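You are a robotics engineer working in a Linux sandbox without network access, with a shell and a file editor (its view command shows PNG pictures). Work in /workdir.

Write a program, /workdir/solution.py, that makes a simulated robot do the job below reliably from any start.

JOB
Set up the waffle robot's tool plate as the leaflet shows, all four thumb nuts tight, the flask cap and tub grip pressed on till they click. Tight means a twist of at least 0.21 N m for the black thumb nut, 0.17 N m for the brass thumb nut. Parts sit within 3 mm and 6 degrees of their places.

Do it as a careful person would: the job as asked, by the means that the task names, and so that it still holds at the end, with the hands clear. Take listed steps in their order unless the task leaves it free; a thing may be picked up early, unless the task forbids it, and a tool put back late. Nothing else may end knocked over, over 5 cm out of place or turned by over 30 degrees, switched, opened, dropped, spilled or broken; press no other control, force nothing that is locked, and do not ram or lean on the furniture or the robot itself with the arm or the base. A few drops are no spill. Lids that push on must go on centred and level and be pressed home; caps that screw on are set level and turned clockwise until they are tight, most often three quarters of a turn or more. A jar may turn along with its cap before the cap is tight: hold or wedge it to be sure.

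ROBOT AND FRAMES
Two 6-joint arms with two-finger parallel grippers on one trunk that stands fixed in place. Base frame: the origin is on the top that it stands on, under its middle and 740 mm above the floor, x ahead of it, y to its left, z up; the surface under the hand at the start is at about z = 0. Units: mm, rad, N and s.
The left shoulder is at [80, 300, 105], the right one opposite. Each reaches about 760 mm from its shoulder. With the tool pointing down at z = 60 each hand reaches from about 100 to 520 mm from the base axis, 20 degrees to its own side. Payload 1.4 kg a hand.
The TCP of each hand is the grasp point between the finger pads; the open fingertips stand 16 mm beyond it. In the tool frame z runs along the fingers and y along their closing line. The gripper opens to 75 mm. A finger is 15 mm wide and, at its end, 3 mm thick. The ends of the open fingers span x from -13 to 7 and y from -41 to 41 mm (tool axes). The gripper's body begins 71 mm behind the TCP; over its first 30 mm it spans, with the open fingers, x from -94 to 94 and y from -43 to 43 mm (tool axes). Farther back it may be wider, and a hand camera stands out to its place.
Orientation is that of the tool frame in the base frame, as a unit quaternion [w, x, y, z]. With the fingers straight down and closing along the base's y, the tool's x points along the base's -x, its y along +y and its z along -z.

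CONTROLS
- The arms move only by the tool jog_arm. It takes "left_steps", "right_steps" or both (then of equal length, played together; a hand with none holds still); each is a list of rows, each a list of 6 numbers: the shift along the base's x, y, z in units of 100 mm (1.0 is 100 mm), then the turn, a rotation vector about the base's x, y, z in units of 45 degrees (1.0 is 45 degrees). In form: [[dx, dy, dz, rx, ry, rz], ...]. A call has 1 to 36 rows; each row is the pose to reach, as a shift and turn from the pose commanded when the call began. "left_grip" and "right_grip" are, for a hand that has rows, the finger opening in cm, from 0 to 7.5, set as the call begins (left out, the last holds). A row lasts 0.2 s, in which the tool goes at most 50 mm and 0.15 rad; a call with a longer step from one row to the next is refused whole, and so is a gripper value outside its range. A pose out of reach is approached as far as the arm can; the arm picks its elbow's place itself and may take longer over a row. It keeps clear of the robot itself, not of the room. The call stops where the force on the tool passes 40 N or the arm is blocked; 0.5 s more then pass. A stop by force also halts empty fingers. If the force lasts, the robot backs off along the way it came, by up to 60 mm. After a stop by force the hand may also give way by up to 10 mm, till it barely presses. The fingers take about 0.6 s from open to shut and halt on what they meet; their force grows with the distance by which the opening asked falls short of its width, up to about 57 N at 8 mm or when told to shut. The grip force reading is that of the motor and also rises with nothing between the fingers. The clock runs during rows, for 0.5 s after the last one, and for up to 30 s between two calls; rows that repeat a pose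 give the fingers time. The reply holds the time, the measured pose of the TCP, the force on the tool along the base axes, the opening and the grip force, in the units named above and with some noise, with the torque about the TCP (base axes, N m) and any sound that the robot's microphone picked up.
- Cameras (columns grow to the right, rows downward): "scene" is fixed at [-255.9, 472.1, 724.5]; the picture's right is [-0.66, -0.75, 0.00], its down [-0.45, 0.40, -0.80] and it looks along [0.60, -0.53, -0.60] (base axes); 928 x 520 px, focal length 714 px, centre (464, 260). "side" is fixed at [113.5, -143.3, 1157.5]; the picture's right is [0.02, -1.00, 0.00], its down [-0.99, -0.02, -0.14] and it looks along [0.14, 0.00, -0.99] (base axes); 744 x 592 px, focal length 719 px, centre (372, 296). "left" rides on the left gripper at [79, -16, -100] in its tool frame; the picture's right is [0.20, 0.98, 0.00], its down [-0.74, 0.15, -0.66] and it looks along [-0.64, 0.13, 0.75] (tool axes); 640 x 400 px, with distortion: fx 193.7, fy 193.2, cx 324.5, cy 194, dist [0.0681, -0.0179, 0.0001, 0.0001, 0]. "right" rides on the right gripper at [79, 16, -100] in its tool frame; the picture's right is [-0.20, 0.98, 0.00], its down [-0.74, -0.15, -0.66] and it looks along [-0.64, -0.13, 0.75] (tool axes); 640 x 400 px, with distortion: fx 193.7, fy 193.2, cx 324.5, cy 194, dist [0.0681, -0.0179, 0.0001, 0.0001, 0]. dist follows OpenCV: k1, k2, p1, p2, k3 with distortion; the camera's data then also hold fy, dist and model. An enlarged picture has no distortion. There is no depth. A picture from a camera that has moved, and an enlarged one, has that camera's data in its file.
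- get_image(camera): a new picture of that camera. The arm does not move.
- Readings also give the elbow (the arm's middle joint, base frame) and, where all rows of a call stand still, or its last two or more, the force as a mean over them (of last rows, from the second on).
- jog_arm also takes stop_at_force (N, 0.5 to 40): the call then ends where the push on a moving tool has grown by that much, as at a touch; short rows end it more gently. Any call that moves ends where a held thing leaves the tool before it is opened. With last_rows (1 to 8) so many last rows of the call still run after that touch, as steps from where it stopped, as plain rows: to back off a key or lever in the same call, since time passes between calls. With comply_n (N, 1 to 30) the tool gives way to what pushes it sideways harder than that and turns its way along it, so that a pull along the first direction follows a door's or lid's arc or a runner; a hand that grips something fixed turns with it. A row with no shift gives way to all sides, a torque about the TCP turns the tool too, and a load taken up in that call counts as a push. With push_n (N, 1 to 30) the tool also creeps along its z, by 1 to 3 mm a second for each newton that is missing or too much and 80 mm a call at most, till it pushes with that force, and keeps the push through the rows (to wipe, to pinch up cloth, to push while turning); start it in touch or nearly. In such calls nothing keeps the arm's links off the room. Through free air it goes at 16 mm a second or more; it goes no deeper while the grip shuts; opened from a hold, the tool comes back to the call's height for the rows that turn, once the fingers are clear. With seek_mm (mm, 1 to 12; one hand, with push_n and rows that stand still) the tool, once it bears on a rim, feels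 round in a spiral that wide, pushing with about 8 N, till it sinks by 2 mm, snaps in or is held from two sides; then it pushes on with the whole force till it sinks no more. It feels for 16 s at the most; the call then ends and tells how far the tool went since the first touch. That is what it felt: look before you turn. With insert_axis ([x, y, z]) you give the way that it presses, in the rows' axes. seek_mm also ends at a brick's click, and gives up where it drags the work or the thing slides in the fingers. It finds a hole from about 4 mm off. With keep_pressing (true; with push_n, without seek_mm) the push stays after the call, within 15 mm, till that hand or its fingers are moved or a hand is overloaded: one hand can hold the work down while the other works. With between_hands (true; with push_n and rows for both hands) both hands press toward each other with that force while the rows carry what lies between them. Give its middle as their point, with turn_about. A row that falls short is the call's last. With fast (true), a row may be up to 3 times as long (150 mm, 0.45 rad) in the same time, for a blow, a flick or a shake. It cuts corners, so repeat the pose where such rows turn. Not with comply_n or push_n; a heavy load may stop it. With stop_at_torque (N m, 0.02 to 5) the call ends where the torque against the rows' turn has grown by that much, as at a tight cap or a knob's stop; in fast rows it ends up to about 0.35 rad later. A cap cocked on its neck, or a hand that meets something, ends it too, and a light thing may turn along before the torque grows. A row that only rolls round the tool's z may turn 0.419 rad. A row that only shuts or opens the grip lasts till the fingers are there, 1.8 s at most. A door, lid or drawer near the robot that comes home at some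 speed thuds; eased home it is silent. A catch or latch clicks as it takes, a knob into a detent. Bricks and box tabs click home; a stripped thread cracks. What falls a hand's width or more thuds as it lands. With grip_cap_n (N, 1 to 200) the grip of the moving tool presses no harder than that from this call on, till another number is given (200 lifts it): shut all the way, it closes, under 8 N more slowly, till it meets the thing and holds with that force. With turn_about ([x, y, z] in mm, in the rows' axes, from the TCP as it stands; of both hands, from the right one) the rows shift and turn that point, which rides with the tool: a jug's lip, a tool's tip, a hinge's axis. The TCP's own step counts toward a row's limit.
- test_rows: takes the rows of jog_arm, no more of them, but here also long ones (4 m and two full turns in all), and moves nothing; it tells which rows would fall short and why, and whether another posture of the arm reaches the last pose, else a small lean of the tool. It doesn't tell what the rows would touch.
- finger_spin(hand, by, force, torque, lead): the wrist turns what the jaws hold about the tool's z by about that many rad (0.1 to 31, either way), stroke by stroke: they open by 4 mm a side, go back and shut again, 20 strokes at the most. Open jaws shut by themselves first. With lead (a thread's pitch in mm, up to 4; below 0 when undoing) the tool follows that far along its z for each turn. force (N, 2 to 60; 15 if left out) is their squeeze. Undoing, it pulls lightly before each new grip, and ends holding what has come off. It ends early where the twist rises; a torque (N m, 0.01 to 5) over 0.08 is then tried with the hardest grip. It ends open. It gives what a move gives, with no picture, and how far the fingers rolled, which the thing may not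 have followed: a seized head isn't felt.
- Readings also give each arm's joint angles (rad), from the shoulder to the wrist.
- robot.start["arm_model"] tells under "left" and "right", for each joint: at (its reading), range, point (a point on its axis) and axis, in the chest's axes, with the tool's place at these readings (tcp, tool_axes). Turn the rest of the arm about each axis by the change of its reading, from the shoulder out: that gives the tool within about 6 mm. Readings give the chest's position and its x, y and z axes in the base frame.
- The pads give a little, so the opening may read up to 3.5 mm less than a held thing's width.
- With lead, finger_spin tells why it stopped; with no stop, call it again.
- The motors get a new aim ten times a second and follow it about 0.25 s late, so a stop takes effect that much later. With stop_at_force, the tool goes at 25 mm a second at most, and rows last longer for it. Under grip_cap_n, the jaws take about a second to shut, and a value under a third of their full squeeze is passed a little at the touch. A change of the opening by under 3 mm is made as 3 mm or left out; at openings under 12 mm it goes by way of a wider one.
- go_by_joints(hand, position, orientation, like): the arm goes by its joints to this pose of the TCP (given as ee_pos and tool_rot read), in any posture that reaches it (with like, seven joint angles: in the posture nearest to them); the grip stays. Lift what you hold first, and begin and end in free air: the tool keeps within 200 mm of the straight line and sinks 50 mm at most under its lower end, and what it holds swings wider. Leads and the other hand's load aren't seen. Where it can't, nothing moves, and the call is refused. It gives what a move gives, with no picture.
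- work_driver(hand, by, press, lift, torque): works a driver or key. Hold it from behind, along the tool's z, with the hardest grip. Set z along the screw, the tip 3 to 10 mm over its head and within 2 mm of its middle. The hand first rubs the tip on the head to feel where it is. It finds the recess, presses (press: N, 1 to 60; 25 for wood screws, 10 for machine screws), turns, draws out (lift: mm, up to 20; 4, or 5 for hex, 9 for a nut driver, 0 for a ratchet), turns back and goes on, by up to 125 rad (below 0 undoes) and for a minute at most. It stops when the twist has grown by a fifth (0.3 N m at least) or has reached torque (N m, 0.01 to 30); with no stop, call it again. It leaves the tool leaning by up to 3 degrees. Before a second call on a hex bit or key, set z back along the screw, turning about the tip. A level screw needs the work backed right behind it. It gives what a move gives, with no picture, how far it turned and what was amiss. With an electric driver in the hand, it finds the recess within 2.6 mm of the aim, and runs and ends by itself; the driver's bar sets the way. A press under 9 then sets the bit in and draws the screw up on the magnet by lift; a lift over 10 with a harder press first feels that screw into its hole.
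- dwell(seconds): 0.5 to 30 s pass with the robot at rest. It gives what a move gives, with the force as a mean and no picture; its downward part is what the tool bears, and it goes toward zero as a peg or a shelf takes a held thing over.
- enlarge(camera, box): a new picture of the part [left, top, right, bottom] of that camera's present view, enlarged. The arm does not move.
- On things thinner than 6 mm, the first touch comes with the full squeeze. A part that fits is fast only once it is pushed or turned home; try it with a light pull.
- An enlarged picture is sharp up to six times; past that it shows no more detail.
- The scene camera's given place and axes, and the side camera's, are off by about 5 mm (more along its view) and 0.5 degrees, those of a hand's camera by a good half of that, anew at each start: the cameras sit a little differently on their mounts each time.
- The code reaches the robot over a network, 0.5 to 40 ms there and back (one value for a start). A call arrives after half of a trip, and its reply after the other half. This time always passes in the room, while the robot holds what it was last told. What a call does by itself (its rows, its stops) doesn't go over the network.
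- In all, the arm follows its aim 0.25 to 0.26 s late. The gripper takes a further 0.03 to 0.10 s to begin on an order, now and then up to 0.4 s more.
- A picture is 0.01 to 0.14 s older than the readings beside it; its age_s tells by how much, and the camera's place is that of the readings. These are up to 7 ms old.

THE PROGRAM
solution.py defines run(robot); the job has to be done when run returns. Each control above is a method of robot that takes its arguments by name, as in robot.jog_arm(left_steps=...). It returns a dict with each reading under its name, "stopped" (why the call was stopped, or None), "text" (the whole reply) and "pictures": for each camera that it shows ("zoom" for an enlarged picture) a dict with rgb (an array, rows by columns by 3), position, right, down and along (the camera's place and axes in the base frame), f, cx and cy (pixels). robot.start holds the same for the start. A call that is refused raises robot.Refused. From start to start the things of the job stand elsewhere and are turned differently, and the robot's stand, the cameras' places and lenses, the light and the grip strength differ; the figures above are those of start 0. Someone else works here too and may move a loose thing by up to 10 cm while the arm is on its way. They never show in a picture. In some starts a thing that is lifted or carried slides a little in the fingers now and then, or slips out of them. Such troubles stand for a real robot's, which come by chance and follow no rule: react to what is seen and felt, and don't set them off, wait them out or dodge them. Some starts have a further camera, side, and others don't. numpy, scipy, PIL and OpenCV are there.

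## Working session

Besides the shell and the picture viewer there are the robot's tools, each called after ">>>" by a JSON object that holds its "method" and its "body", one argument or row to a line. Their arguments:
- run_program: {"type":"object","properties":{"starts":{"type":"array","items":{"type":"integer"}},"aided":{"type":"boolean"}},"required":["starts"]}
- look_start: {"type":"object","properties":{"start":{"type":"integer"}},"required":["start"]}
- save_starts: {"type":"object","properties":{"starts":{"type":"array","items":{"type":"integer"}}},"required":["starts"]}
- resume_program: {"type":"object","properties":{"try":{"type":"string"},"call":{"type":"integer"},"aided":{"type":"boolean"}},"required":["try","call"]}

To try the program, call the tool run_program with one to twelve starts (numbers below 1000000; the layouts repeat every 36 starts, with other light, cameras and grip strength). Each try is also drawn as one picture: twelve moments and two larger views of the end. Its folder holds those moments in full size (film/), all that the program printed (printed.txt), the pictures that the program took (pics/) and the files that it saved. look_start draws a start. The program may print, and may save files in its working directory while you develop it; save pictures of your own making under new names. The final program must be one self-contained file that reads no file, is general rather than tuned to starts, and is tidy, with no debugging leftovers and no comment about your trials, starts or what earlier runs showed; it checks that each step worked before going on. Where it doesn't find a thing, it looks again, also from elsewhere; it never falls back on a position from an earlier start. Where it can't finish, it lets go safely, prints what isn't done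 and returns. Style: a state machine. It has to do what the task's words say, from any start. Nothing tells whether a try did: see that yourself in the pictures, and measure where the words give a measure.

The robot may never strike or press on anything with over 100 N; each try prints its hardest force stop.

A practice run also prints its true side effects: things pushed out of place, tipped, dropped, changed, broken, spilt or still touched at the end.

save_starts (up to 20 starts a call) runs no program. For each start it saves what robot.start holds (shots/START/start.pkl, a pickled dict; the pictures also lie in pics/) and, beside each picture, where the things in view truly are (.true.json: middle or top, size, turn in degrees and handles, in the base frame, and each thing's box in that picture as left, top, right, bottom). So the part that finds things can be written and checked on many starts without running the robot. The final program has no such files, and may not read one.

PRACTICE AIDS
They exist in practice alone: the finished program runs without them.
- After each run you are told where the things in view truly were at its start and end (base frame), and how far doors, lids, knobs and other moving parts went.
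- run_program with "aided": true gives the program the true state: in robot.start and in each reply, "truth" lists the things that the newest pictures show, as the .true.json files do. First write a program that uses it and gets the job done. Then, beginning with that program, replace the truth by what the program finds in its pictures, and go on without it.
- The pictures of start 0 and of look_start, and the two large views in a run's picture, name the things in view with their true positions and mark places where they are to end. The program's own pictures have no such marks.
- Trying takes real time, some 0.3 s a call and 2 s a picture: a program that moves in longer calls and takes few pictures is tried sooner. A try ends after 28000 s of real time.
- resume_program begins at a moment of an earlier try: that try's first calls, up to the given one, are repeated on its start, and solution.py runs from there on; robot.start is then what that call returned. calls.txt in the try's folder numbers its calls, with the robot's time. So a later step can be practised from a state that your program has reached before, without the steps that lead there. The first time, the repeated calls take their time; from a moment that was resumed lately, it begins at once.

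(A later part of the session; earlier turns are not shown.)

View /workdir/tmp/scene_0.png

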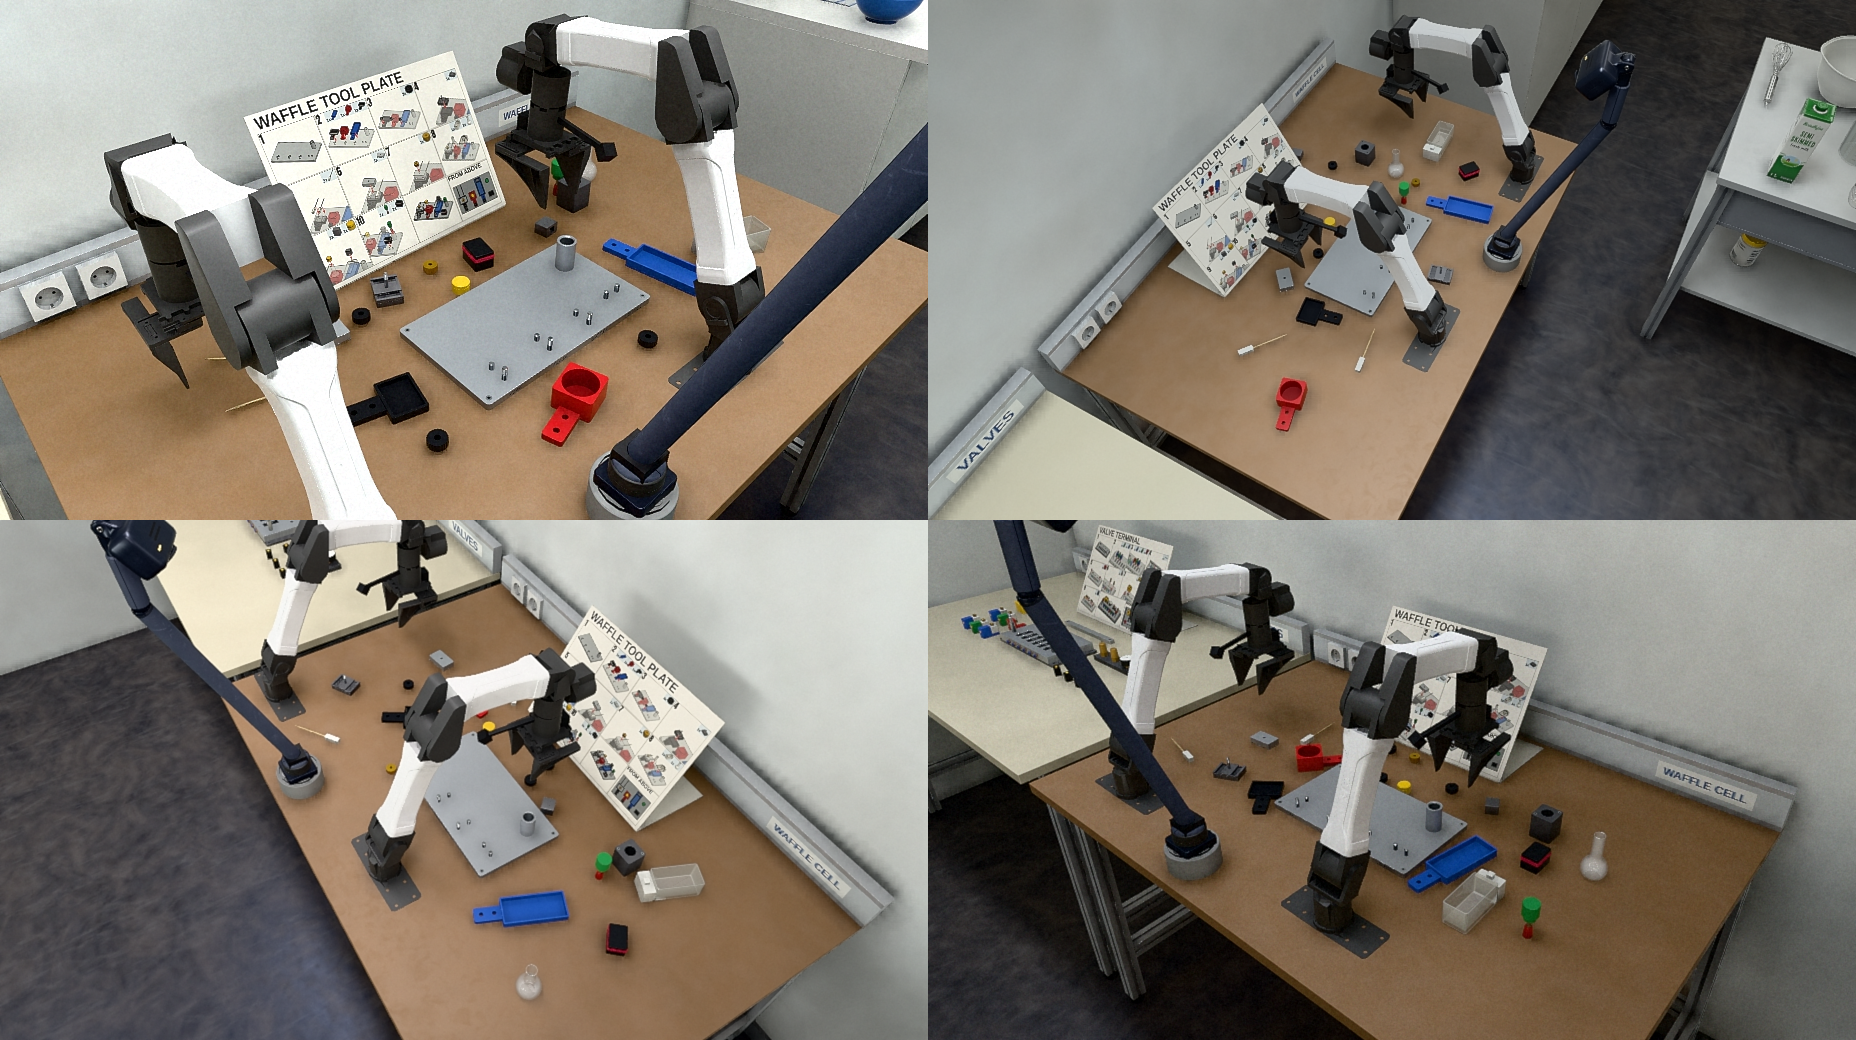

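View /workdir/tmp/side_0.png

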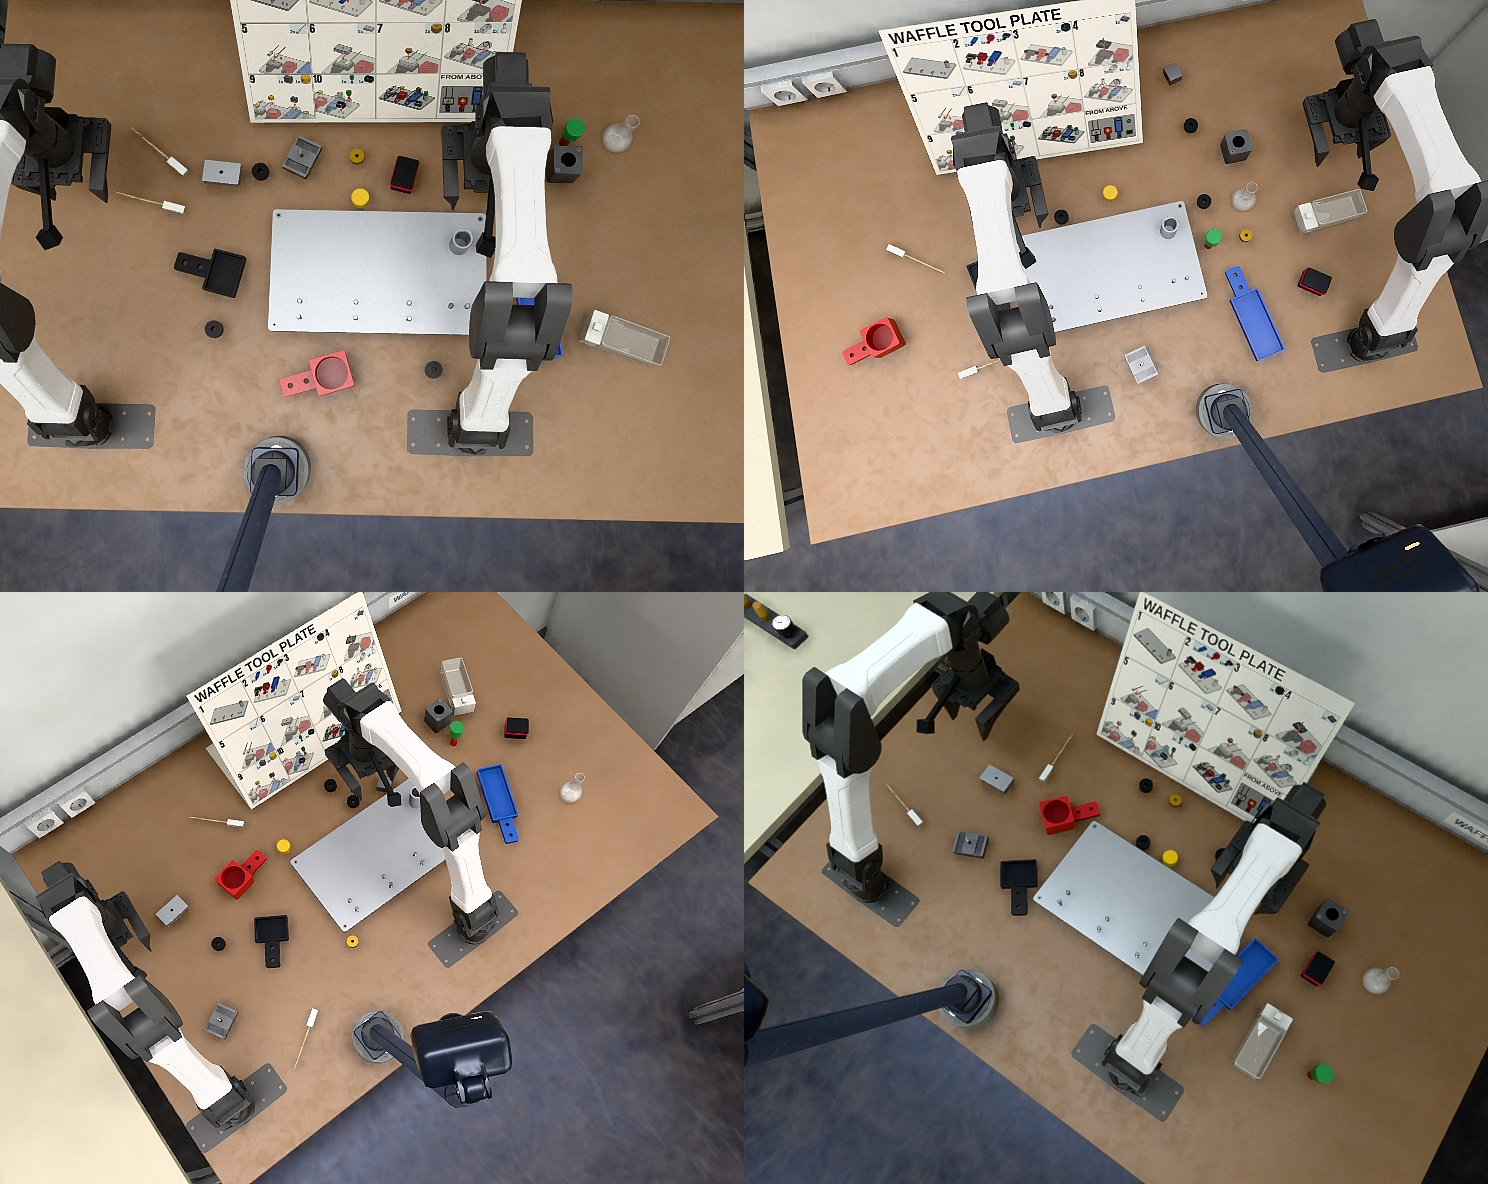

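View /workdir/tmp/side_4.png

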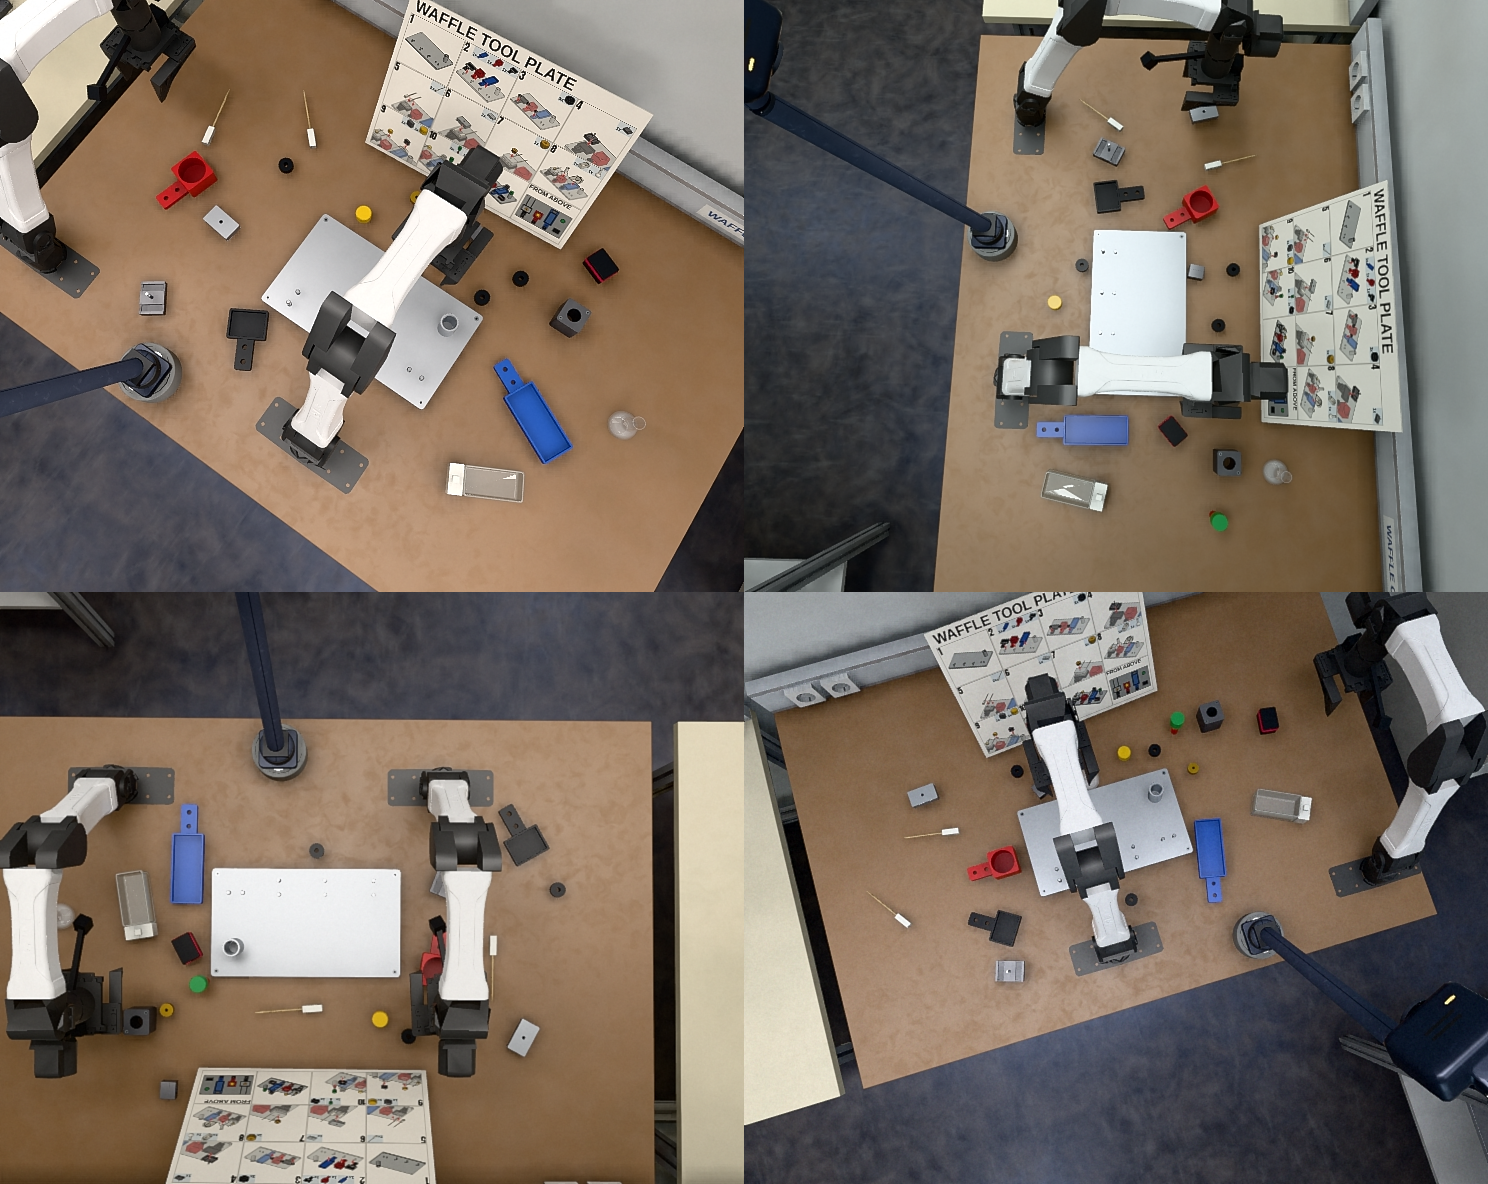

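```bash
cd /workdir; cat > tmp/t.py <<'EOF'
import json,glob,collections
for s in range(20):
    names=collections.OrderedDict()
    for f in sorted(glob.glob(f'shots/{s}/pics/*.true.json')):
        d=json.load(open(f))
        for t in d['things']:
            names[(t['name'],tuple(t['centre']))]=t
        if set(d)-{'time_s','things'}: print(d.keys())
    print(s,len(names), collections.Counter(n for n,_ in names if n not in ('fork dock','flask holder','tub cradle','fork body','fork skewer','fork clamp','small flask','small batter tub','corded pull block','oil brush','black thumb nut','brass thumb nut','flask cap')))
    if s<20:
        print('   ', '; '.join(f"{t['name']} {t['centre'][:2]} {t['yaw']}" + (f" TILT{t['tilt']}" if t['tilt'] else '') for t in names.values()).replace('.0',''))
sizes=collections.defaultdict(set)
for f in glob.glob('shots/*/pics/*.true.json'):
    for t in json.load(open(f))['things']:
        sizes[t['name']].add((tuple(t['size']),tuple(t['foot_top_z']), tuple(sorted(set(t)-{'name','centre','size','yaw','tilt','foot_top_z','box'}))))
for k,v in sizes.items(): print(k,v)
EOF
python3 tmp/t.py
```

```text
0 16 Counter()
    fork dock [314, 127] 166; flask holder [141, -54] -163; tub cradle [271, -405] 98; fork body [505, -20] 155; fork skewer [426, 231] -14; fork skewer [514, 221] -39; fork clamp [475, 112] -95; small flask [545, -540] 49; small batter tub [212, -540] -19; corded pull block [476, -190] -13; oil brush [542, -457] -129; black thumb nut [479, 48] -101; black thumb nut [216, 111] 154; black thumb nut [158, -241] -20; brass thumb nut [507, -111] -60; flask cap [437, -118] -78
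1 16 Counter()
    fork dock [332, 377] -80; flask holder [268, 626] -165; tub cradle [170, -101] 100; fork body [117, 131] 12; fork skewer [414, 515] 143; fork skewer [183, 412] -171; fork clamp [469, 330] 134; small flask [388, -140] 65; small batter tub [327, -298] 3; corded pull block [199, -233] 53; oil brush [318, -53] -138; black thumb nut [435, 219] 15; black thumb nut [404, -64] -154; black thumb nut [564, -76] 136; brass thumb nut [318, -128] 63; flask cap [461, 114] 127
2 16 Counter()
    fork dock [291, 56] -122; flask holder [454, 17] 13; tub cradle [244, -528] -114; fork body [216, 231] -61; fork skewer [593, -1] -46; fork skewer [86, 117] 35; fork clamp [473, 186] -82; small flask [169, -667] -151; small batter tub [530, -637] 66; corded pull block [365, -678] -131; oil brush [428, -545] 81; black thumb nut [354, 148] 5; black thumb nut [508, -253] 2; black thumb nut [446, -270] 52; brass thumb nut [189, -78] -126; flask cap [450, -85] -159
3 16 Counter()
    fork dock [220, 61] -52; flask holder [401, 70] 50; tub cradle [294, -371] -101; fork body [236, 192] -65; fork skewer [491, 171] -84; fork skewer [228, 362] -14; fork clamp [377, 239] 94; small flask [444, -579] -15; small batter tub [234, -464] -88; corded pull block [404, -483] 0; oil brush [239, -568] 76; black thumb nut [538, -17] 177; black thumb nut [497, -224] 151; black thumb nut [431, -82] -126; brass thumb nut [543, -85] 127; flask cap [434, -144] -103
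4 16 Counter()
    fork dock [141, -98] -60; flask holder [311, 176] -105; tub cradle [323, -575] 154; fork body [107, 85] -145; fork skewer [557, 66] -46; fork skewer [460, 213] -75; fork clamp [291, 71] -97; small flask [387, -720] -158; small batter tub [174, -575] 28; corded pull block [614, -548] 67; oil brush [455, -313] 162; black thumb nut [451, 41] 82; black thumb nut [443, -402] -68; black thumb nut [513, -441] -133; brass thumb nut [536, -200] 86; flask cap [454, -136] 67
5 16 Counter()
    fork dock [268, 108] 99; flask holder [420, 73] -60; tub cradle [207, -397] -89; fork body [242, 208] -24; fork skewer [517, 196] -74; fork skewer [219, 302] 54; fork clamp [453, 309] 15; small flask [592, -467] -80; small batter tub [197, -511] -101; corded pull block [389, -394] 131; oil brush [473, -555] -79; black thumb nut [483, -177] -155; black thumb nut [192, -55] 79; black thumb nut [516, -56] -64; brass thumb nut [466, -291] -12; flask cap [138, -138] 47
6 16 Counter()
    fork dock [144, 447] -61; flask holder [374, 295] -99; tub cradle [188, -171] -91; fork body [246, 315] -111; fork skewer [477, 19] -175; fork skewer [399, 397] -91; fork clamp [525, 453] -28; small flask [305, -401] -87; small batter tub [284, -260] -81; corded pull block [363, -168] -152; oil brush [425, -137] -177; black thumb nut [251, 518] -35; black thumb nut [181, 69] -6; black thumb nut [524, 241] 42; brass thumb nut [477, -205] -40; flask cap [492, 189] 4
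7 16 Counter()
    fork dock [186, 542] 148; flask holder [309, 509] -179; tub cradle [185, 43] -102; fork body [80, 533] 72; fork skewer [420, 622] -9; fork skewer [288, 753] -55; fork clamp [510, 616] 94; small flask [437, 251] -51; small batter tub [255, -138] 154; corded pull block [453, -175] -8; oil brush [496, 31] -128; black thumb nut [503, 399] -24; black thumb nut [152, 237] -97; black thumb nut [461, 89] 16; brass thumb nut [396, 19] -134; flask cap [475, 157] -34
8 16 Counter()
    fork dock [251, -29] -103; flask holder [429, -11] -54; tub cradle [226, -474] -78; fork body [470, 172] 80; fork skewer [66, 106] 161; fork skewer [371, 244] -21; fork clamp [143, -61] -108; small flask [498, -629] 162; small batter tub [152, -625] -93; corded pull block [452, -245] 97; oil brush [319, -657] 11; black thumb nut [504, 82] -80; black thumb nut [343, 89] -119; black thumb nut [497, -161] -30; brass thumb nut [437, -183] 5; flask cap [191, -174] -159
9 16 Counter()
    fork dock [228, 81] -77; flask holder [403, 116] -76; tub cradle [290, -370] -81; fork body [368, 201] 2; fork skewer [59, 180] 106; fork skewer [403, 336] -36; fork clamp [452, 213] 178; small flask [436, -305] -171; small batter tub [170, -504] -54; corded pull block [488, -394] 163; oil brush [359, -525] 19; black thumb nut [434, -14] -15; black thumb nut [159, -198] 169; black thumb nut [464, -223] -155; brass thumb nut [449, -478] -119; flask cap [449, -96] 4
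10 16 Counter()
    fork dock [279, 61] -90; flask holder [329, 182] 9; tub cradle [347, -408] -93; fork body [111, 157] 75; fork skewer [413, 118] -2; fork skewer [183, 157] -171; fork clamp [346, 321] 116; small flask [481, -575] 167; small batter tub [300, -630] -35; corded pull block [506, -364] -67; oil brush [447, -84] -106; black thumb nut [448, -20] -18; black thumb nut [132, -1] 134; black thumb nut [486, 86] 74; brass thumb nut [148, -65] -108; flask cap [476, -282] -128
11 16 Counter()
    fork dock [263, 68] -90; flask holder [407, 94] -101; tub cradle [304, -377] -103; fork body [163, 167] 50; fork skewer [506, 176] -92; fork skewer [331, 189] 93; fork clamp [173, -42] -128; small flask [306, -473] -94; small batter tub [225, -515] -169; corded pull block [559, -480] -143; oil brush [452, -493] -80; black thumb nut [169, -184] -75; black thumb nut [432, -133] 80; black thumb nut [513, 14] -45; brass thumb nut [473, -319] 159; flask cap [444, -245] 34
12 16 Counter()
    fork dock [217, 67] 88; flask holder [377, 140] -108; tub cradle [347, -406] -75; fork body [570, 190] 170; fork skewer [145, 191] 97; fork skewer [198, 294] 85; fork clamp [390, 260] 41; small flask [587, -517] -11; small batter tub [233, -530] -103; corded pull block [505, -564] 91; oil brush [441, -541] 114; black thumb nut [438, 3] -170; black thumb nut [166, -59] 94; black thumb nut [522, -197] -84; brass thumb nut [486, -75] -174; flask cap [511, -335] 148
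13 16 Counter()
    fork dock [278, 405] -169; flask holder [408, 368] -83; tub cradle [161, -65] -98; fork body [335, 613] -113; fork skewer [452, 505] -126; fork skewer [315, 539] -85; fork clamp [142, 505] 128; small flask [274, -308] -77; small batter tub [200, -205] -56; corded pull block [510, -251] 2; oil brush [313, -69] 108; black thumb nut [159, 271] -43; black thumb nut [437, 66] -151; black thumb nut [445, 203] -113; brass thumb nut [434, 126] -107; flask cap [436, -25] -11
14 16 Counter()
    fork dock [277, 218] -70; flask holder [428, 209] -76; tub cradle [262, -278] -92; fork body [213, 338] 24; fork skewer [490, -46] -147; fork skewer [566, 287] -116; fork clamp [136, 140] 26; small flask [437, -170] -60; small batter tub [357, -500] 104; corded pull block [416, -340] -141; oil brush [577, -340] 80; black thumb nut [441, 132] -178; black thumb nut [198, 69] -176; black thumb nut [443, 77] 84; brass thumb nut [192, -126] 84; flask cap [89, -92] 40
15 16 Counter()
    fork dock [163, 103] -109; flask holder [460, 116] -114; tub cradle [363, -371] -89; fork body [137, -19] 101; fork skewer [515, 348] 11; fork skewer [209, 240] 36; fork clamp [508, 228] -122; small flask [585, -463] 170; small batter tub [342, -577] 11; corded pull block [529, -366] -172; oil brush [456, -489] 99; black thumb nut [458, -99] -23; black thumb nut [461, -219] -97; black thumb nut [535, -191] 76; brass thumb nut [482, -298] -7; flask cap [153, -199] -46
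16 16 Counter()
    fork dock [295, 101] 67; flask holder [453, 124] -108; tub cradle [342, -372] -103; fork body [568, 173] -164; fork skewer [330, 256] -19; fork skewer [127, 178] -46; fork clamp [162, 20] 105; small flask [433, -542] -59; small batter tub [293, -582] 133; corded pull block [528, -359] -21; oil brush [557, -430] -137; black thumb nut [517, -246] -95; black thumb nut [76, 42] -53; black thumb nut [504, -31] -103; brass thumb nut [430, -121] 129; flask cap [443, -289] 108
17 16 Counter()
    fork dock [168, -33] -60; flask holder [441, -28] -76; tub cradle [184, -464] -128; fork body [219, 134] -13; fork skewer [319, 68] -87; fork skewer [508, 91] -101; fork clamp [291, 205] -99; small flask [378, -612] 19; small batter tub [253, -647] -137; corded pull block [516, -652] 138; oil brush [389, -441] 115; black thumb nut [459, -162] -140; black thumb nut [164, -174] -19; black thumb nut [168, -313] -115; brass thumb nut [548, 6] -9; flask cap [453, -511] -174
18 16 Counter()
    fork dock [205, 194] -106; flask holder [545, 223] -84; tub cradle [324, -294] -100; fork body [102, 50] 157; fork skewer [393, 319] 138; fork skewer [198, 330] 22; fork clamp [480, 429] -172; small flask [480, -494] -22; small batter tub [276, -458] 48; corded pull block [464, -407] -22; oil brush [192, -221] -25; black thumb nut [329, 168] 86; black thumb nut [493, -33] 52; black thumb nut [149, -75] -117; brass thumb nut [502, -181] -178; flask cap [470, 55] -27
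19 16 Counter()
    fork dock [259, 473] 70; flask holder [478, 517] -157; tub cradle [190, 43] 79; fork body [372, 638] 64; fork skewer [240, 681] -76; fork skewer [385, 742] -61; fork clamp [49, 495] -143; small flask [619, -69] 131; small batter tub [320, -178] -36; corded pull block [441, 37] 4; oil brush [430, 137] 137; black thumb nut [430, 403] 168; black thumb nut [521, 158] 172; black thumb nut [502, 323] -106; brass thumb nut [137, 319] -2; flask cap [492, 243] -94
fork dock {((70.0, 109.0, 12.0), (0.0, 12.0), ())}
flask holder {((58.0, 113.0, 36.0), (0.0, 36.0), ())}
tub cradle {((58.0, 185.0, 16.0), (0.0, 16.0), ())}
fork body {((60.0, 44.0, 45.0), (0.0, 45.0), ())}
fork skewer {((12.0, 124.0, 12.0), (0.0, 12.0), ())}
fork clamp {((60.0, 36.0, 16.0), (0.0, 16.0), ())}
small flask {((49.0, 49.0, 92.0), (0.0, 92.0), ())}
small batter tub {((50.0, 122.0, 46.0), (0.0, 46.0), ())}
corded pull block {((50.0, 36.0, 32.0), (0.0, 32.0), ())}
oil brush {((30.0, 30.0, 72.0), (0.0, 72.0), ())}
black thumb nut {((28.0, 28.0, 16.0), (0.0, 16.0), ())}
brass thumb nut {((24.0, 24.0, 16.0), (0.0, 16.0), ())}
flask cap {((29.0, 29.0, 18.0), (0.0, 19.0), ())}
```

```bash
cd /workdir; cat > solution.py <<'EOF'
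import numpy as np, time
from PIL import Image
def proj(c,p):
    d=np.array(p,float)-np.array(c['position'])
    z=d@np.array(c['along'])
    return c['cx']+c['f']*(d@np.array(c['right']))/z, c['cy']+c['f']*(d@np.array(c['down']))/z
def run(robot):
    s = robot.start
    t0=time.time()
    n=8
    r=robot.jog_arm(left_steps=[[-1.5*i/n,1.5*i/n,1.0*i/n,0,0,0] for i in range(1,n+1)], right_steps=[[-2.5*i/n,-2.5*i/n,1.0*i/n,0,0,0] for i in range(1,n+1)])
    print(time.time()-t0, r['text'], list(r['pictures']), list(r))
    t0=time.time()
    r=robot.get_image(camera='side'); print(time.time()-t0, r['text'], list(r))
    c=s['pictures']['side']
    for y in (30,-70,-170,-270):
      for x,z in ((600,30),(660,130),(720,220)):
        u,v=proj(c,(x,y,z))
        t0=time.time()
        try:
            r=robot.enlarge(camera='side',box=[u-62,v-49,u+62,v+49]); print(time.time()-t0, r['text'])
        except robot.Refused as e: print(e)
EOF
```

```text
(no output)
```

>>> {"method": "run_program", "body": {
  "starts": [3]
}}

```text
start 3: the program ran to its end; ended at 2 s after 14 calls; force stops 0; side effects: none; picture: runs/003_start3/film.png
truly, at the start (base frame, mm): fork dock middle [220.0, 61.0, 6.0], turned -52.0 degrees; flask holder middle [401.0, 70.0, 18.0], turned 50.0 degrees; tub cradle middle [294.0, -371.0, 8.0], turned -101.0 degrees; fork body middle [236.0, 192.0, 23.0], turned -65.0 degrees; fork skewer middle [491.0, 171.0, 6.0], turned -84.0 degrees; fork skewer middle [228.0, 362.0, 6.0], turned -14.0 degrees; fork clamp middle [377.0, 239.0, 8.0], turned 94.0 degrees; small flask middle [444.0, -579.0, 46.0], turned -15.0 degrees; small batter tub middle [234.0, -464.0, 23.0], turned -88.0 degrees; corded pull block middle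 [404.0, -483.0, 16.0], turned 0.0 degrees; oil brush middle [239.0, -568.0, 36.0], turned 76.0 degrees; black thumb nut middle [538.0, -17.0, 8.0], turned 177.0 degrees; black thumb nut middle [497.0, -224.0, 8.0], turned 151.0 degrees; black thumb nut middle [431.0, -82.0, 8.0], turned -126.0 degrees; brass thumb nut middle [543.0, -85.0, 8.0], turned 127.0 degrees; flask cap middle [434.0, -144.0, 9.0], turned -103.0 degrees
truly, at the end (base frame, mm): fork dock middle [220.0, 61.0, 6.0], turned -52.0 degrees; flask holder middle [401.0, 70.0, 18.0], turned 50.0 degrees; tub cradle middle [294.0, -371.0, 8.0], turned -101.0 degrees; fork body middle [236.0, 192.0, 23.0], turned -65.0 degrees; fork skewer middle [491.0, 171.0, 6.0], turned -84.0 degrees; fork skewer middle [228.0, 362.0, 6.0], turned -14.0 degrees; fork clamp middle [377.0, 239.0, 8.0], turned 94.0 degrees; small flask middle [444.0, -579.0, 46.0], turned -15.0 degrees; small batter tub middle [234.0, -464.0, 23.0], turned -88.0 degrees; corded pull block middle [404.0, -483.0, 16.0], turned 0.0 degrees; oil brush middle [239.0, -568.0, 36.0], turned 76.0 degrees; black thumb nut middle [538.0, -17.0, 8.0], turned 177.0 degrees; black thumb nut middle [497.0, -224.0, 8.0], turned 151.0 degrees; black thumb nut middle [431.0, -82.0, 8.0], turned -126.0 degrees; brass thumb nut middle [543.0, -85.0, 8.0], turned 127.0 degrees; flask cap middle [434.0, -144.0, 9.0], turned -103.0 degrees
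0.7061302661895752 t: 1.4
left_ee_pos: [324.8, 373.8, 176.0]
left_tool_rot: [0.004, -0.003, 1.0, 0.001]
left_force: [4.7, 1.1, 2.5]
left_moment: [0.05, -0.03, 0.06]
left_finger_gap: 75.0
left_gripper_force: 0.0
left_joint angles: [-0.236, 0.188, 0.0, 1.415, 1.532, 1.571, -0.229]
left_elbow: [126.9, 316.0, 364.1]
right_ee_pos: [278.2, -419.3, 176.1]
right_tool_rot: [-0.004, 0.007, 1.0, 0.001]
right_force: [4.9, -1.2, 2.8]
right_moment: [0.0, -0.01, -0.07]
right_finger_gap: 75.0
right_gripper_force: 0.0
right_joint angles: [-0.428, 0.086, 0.0, 1.534, 1.529, 1.573, -0.415]
right_elbow: [98.1, -318.0, 368.1]
right hand out of reach, approached as far as the arm can: row 4 (row 4: joint 4 at its end (1 is at the shoulder); short by 8.0 mm and 0.0 rad)
left joints allow a turn about the tool's z of: [0.0, 0.0]
right joints allow a turn about the tool's z of: [2.443, -1.571]
chest position: [-0.3, -0.1, 105.0]
chest axes: [[1.0, -0.0001, 0.0], [0.0001, 1.0, 0.0], [0.0, 0.0, 1.0]] [] ['stopped', 'text', 't', 'left_ee_pos', 'left_tool_rot', 'left_force', 'left_moment', 'left_finger_gap', 'left_gripper_force', 'left_joint angles', 'left_elbow', 'right_ee_pos', 'right_tool_rot', 'right_force', 'right_moment', 'right_finger_gap', 'right_gripper_force', 'right_joint angles', 'right_elbow', 'right hand out of reach, approached as far as the arm can', "left joints allow a turn about the tool's z of", "right joints allow a turn about the tool's z of", 'chest position', 'chest axes', 'pictures']
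0.772000789642334 taken ['stopped', 'text', 'taken', 'pictures']
0.6230800151824951 6.00 times; it has an f, cx and cy of its own
0.5123729705810547 6.00 times; it has an f, cx and cy of its own
0.5073800086975098 6.00 times; it has an f, cx and cy of its own
0.5592589378356934 6.00 times; it has an f, cx and cy of its own
0.528496265411377 6.00 times; it has an f, cx and cy of its own
0.5243556499481201 6.00 times; it has an f, cx and cy of its own
0.6015262603759766 6.00 times; it has an f, cx and cy of its own
0.5473835468292236 6.00 times; it has an f, cx and cy of its own
0.5076162815093994 6.00 times; it has an f, cx and cy of its own
0.5736205577850342 6.00 times; it has an f, cx and cy of its own
0.5243320465087891 6.00 times; it has an f, cx and cy of its own
0.5170407295227051 6.00 times; it has an f, cx and cy of its own
```

```bash
cd /workdir; ls runs/003_start3/pics | tr '\n' ' '; cat > tmp/leaf.py <<'EOF'
import json, glob, numpy as np, cv2
from PIL import Image
# stitch the zooms into one image in the parent's frame at 6x
fs=sorted(glob.glob('runs/003_start3/pics/*_zoom.json'))
c0=json.load(open('runs/003_start3/pics/000_side.json'))
W=np.zeros((592*6,744*6,3),np.uint8)
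for f in fs:
    c=json.load(open(f)); im=np.array(Image.open(f[:-4]+'png').convert('RGB'))
    print(f, c['f'],c['cx'],c['cy'],c['along'])
    ox=int(round(c0['cx']*6-c['cx'])); oy=int(round(c0['cy']*6-c['cy']))
    h,w=im.shape[:2]
    if ox>=0 and oy>=0: W[oy:oy+h,ox:ox+w]=im
ys,xs=np.nonzero(W.any(2))
Image.fromarray(W[ys.min():ys.max(),xs.min():xs.max()]).save('tmp/leaf.png')
print(xs.min(),xs.max(),ys.min(),ys.max())
EOF
python3 tmp/leaf.py
```

```text
000_left.json 000_left.png 000_right.json 000_right.png 000_scene.json 000_scene.png 000_side.json 000_side.png 002_side.json 002_side.png 003_zoom.json 003_zoom.png 004_zoom.json 004_zoom.png 005_zoom.json 005_zoom.png 006_zoom.json 006_zoom.png 007_zoom.json 007_zoom.png 008_zoom.json 008_zoom.png 009_zoom.json 009_zoom.png 010_zoom.json 010_zoom.png 011_zoom.json 011_zoom.png 012_zoom.json 012_zoom.png 013_zoom.json 013_zoom.png 014_zoom.json 014_zoom.png runs/003_start3/pics/003_zoom.json 3745.3 212.4 1125.2 [0.267, 0.1856, -0.9457]
runs/003_start3/pics/004_zoom.json 3745.3 94.8 1428.2 [0.267, 0.1856, -0.9457]
runs/003_start3/pics/005_zoom.json 3745.3 -36.6 1751.0 [0.267, 0.1856, -0.9457]
runs/003_start3/pics/006_zoom.json 3745.3 -35.4 975.8 [0.267, 0.1856, -0.9457]
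runs/003_start3/pics/007_zoom.json 3745.3 -172.2 1274.0 [0.267, 0.1856, -0.9457]
runs/003_start3/pics/008_zoom.json 3745.3 -322.2 1592.6 [0.267, 0.1856, -0.9457]
runs/003_start3/pics/009_zoom.json 3745.3 -291.0 822.2 [0.267, 0.1856, -0.9457]
runs/003_start3/pics/010_zoom.json 3745.3 -447.0 1114.4 [0.267, 0.1856, -0.9457]
runs/003_start3/pics/011_zoom.json 3745.3 -617.4 1428.2 [0.267, 0.1856, -0.9457]
runs/003_start3/pics/012_zoom.json 3745.3 -553.8 663.8 [0.267, 0.1856, -0.9457]
runs/003_start3/pics/013_zoom.json 3745.3 -730.8 950.0 [0.267, 0.1856, -0.9457]
runs/003_start3/pics/014_zoom.json 3745.3 -922.8 1258.4 [0.267, 0.1856, -0.9457]
2020 3898 25 1703
```

View /workdir/tmp/leaf.png

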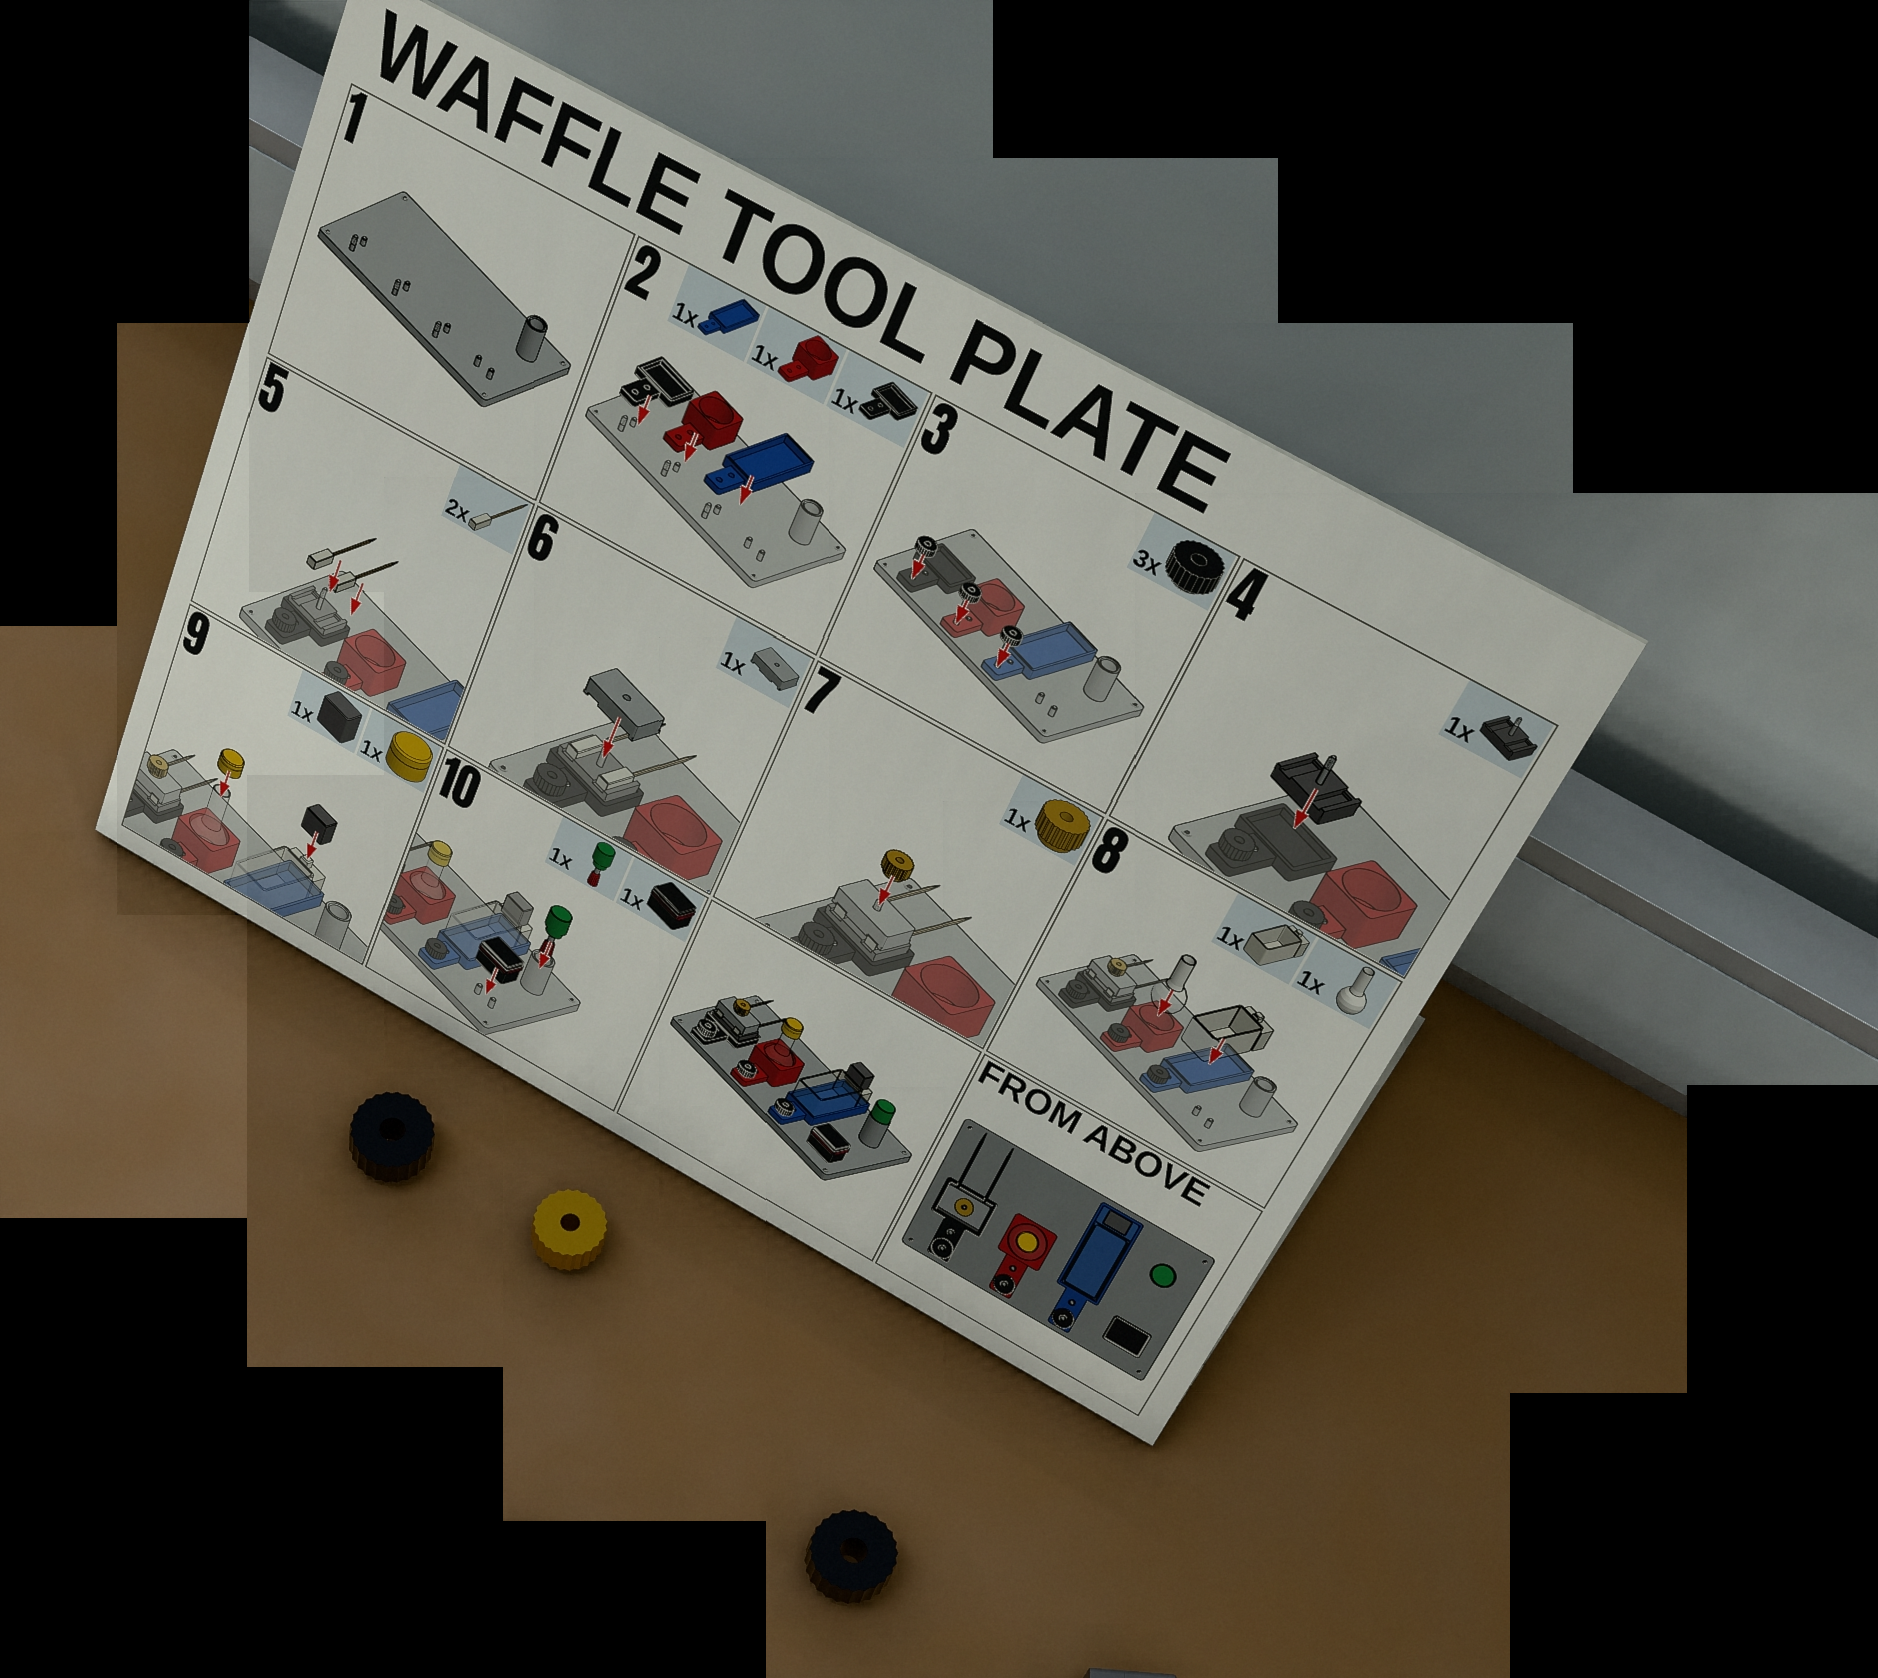

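```bash
cd /workdir; cat > solution.py <<'EOF'
import numpy as np, time
from PIL import Image
def proj(c,p):
    d=np.array(p,float)-np.array(c['position'])
    z=d@np.array(c['along'])
    return c['cx']+c['f']*(d@np.array(c['right']))/z, c['cy']+c['f']*(d@np.array(c['down']))/z
def run(robot):
    s = robot.start
    n=16
    r=robot.jog_arm(left_steps=[[-3.0*i/n,3*i/n,.4*i/n,0,0,1.9*i/n] for i in range(1,n+1)], right_steps=[[-4.0*i/n,-3.6*i/n,0.4*i/n,0,0,-2*i/n] for i in range(1,n+1)])
    print(r['text'])
    for cam in ('scene','side'):
        c=s['pictures'][cam]
        robot.get_image(camera=cam)
        h,w=c['rgb'].shape[:2]
        for p in [(314,127,6),(141,-54,18),(271,-405,8),(505,-20,23),(450,200,6),(475,100,8),(545,-500,40),(212,-540,23),(476,-150,16),(470,-320,10),(480,-440,20),(240,30,10),(240,-130,10),(240,-270,10),(360,-280,30)]:
            u,v=proj(c,p)
            try:
                r=robot.enlarge(camera=cam,box=[u-w/12,v-h/12,u+w/12,v+h/12])
            except robot.Refused as e: print(e)
EOF
```

```text
(no output)
```

>>> {"method": "run_program", "body": {
  "starts": [0]
}}

```text
start 0: the program ran to its end; ended at 4 s after 33 calls; force stops 0; side effects: none; picture: runs/004_start0/film.png
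truly, at the start (base frame, mm): fork dock middle [314.0, 127.0, 6.0], turned 166.0 degrees; flask holder middle [141.0, -54.0, 18.0], turned -163.0 degrees; tub cradle middle [271.0, -405.0, 8.0], turned 98.0 degrees; fork body middle [505.0, -20.0, 23.0], turned 155.0 degrees; fork skewer middle [426.0, 231.0, 6.0], turned -14.0 degrees; fork skewer middle [514.0, 221.0, 6.0], turned -39.0 degrees; fork clamp middle [475.0, 112.0, 8.0], turned -95.0 degrees; small flask middle [545.0, -540.0, 46.0], turned 49.0 degrees; small batter tub middle [212.0, -540.0, 23.0], turned -19.0 degrees; corded pull block middle [476.0, -190.0, 16.0], turned -13.0 degrees; oil brush middle [542.0, -457.0, 36.0], turned -129.0 degrees; black thumb nut middle [479.0, 48.0, 8.0], turned -101.0 degrees; black thumb nut middle [216.0, 111.0, 8.0], turned 154.0 degrees; black thumb nut middle [158.0, -241.0, 8.0], turned -20.0 degrees; brass thumb nut middle [507.0, -111.0, 8.0], turned -60.0 degrees; flask cap middle [437.0, -118.0, 9.0], turned -78.0 degrees
truly, at the end (base frame, mm): fork dock middle [314.0, 127.0, 6.0], turned 166.0 degrees; flask holder middle [141.0, -54.0, 18.0], turned -163.0 degrees; tub cradle middle [271.0, -405.0, 8.0], turned 98.0 degrees; fork body middle [505.0, -20.0, 23.0], turned 155.0 degrees; fork skewer middle [426.0, 231.0, 6.0], turned -14.0 degrees; fork skewer middle [514.0, 221.0, 6.0], turned -39.0 degrees; fork clamp middle [475.0, 112.0, 8.0], turned -95.0 degrees; small flask middle [545.0, -540.0, 46.0], turned 49.0 degrees; small batter tub middle [212.0, -540.0, 23.0], turned -19.0 degrees; corded pull block middle [476.0, -190.0, 16.0], turned -13.0 degrees; oil brush middle [542.0, -457.0, 36.0], turned -129.0 degrees; black thumb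 nut middle [479.0, 48.0, 8.0], turned -101.0 degrees; black thumb nut middle [216.0, 111.0, 8.0], turned 154.0 degrees; black thumb nut middle [158.0, -241.0, 8.0], turned -20.0 degrees; brass thumb nut middle [507.0, -111.0, 8.0], turned -60.0 degrees; flask cap middle [437.0, -118.0, 9.0], turned -78.0 degrees
t: 3.6
left_ee_pos: [118.3, 578.4, 167.9]
left_tool_rot: [0.006, -0.643, 0.765, 0.001]
left_force: [-1.0, -4.6, -1.9]
left_moment: [0.02, -0.04, 0.02]
left_finger_gap: 75.0
left_gripper_force: 0.1
left_joint angles: [-1.372, 0.22, 0.0, 1.407, 1.504, 1.567, 0.026]
left_elbow: [74.9, 376.0, 363.0]
right_ee_pos: [46.6, -613.7, 165.5]
right_tool_rot: [0.005, 0.637, 0.771, -0.004]
right_force: [0.0, 4.9, -3.3]
right_moment: [-0.05, -0.01, 0.0]
right_finger_gap: 75.0
right_gripper_force: 0.0
right_joint angles: [-1.587, 0.337, 0.0, 1.265, 1.527, 1.567, -0.206]
right_elbow: [57.9, -407.1, 353.8]
right hand out of reach, approached as far as the arm can: row 15 (row 15: joint 4 at its end (1 is at the shoulder); short by 33.0 mm and 0.087 rad)
left joints allow a turn about the tool's z of: [2.094, -2.094]
right joints allow a turn about the tool's z of: [2.269, -1.92]
chest position: [0.0, -0.1, 104.9]
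chest axes: [[1.0, 0.0, 0.0], [0.0, 1.0, 0.0], [0.0, 0.0, 1.0]]
```

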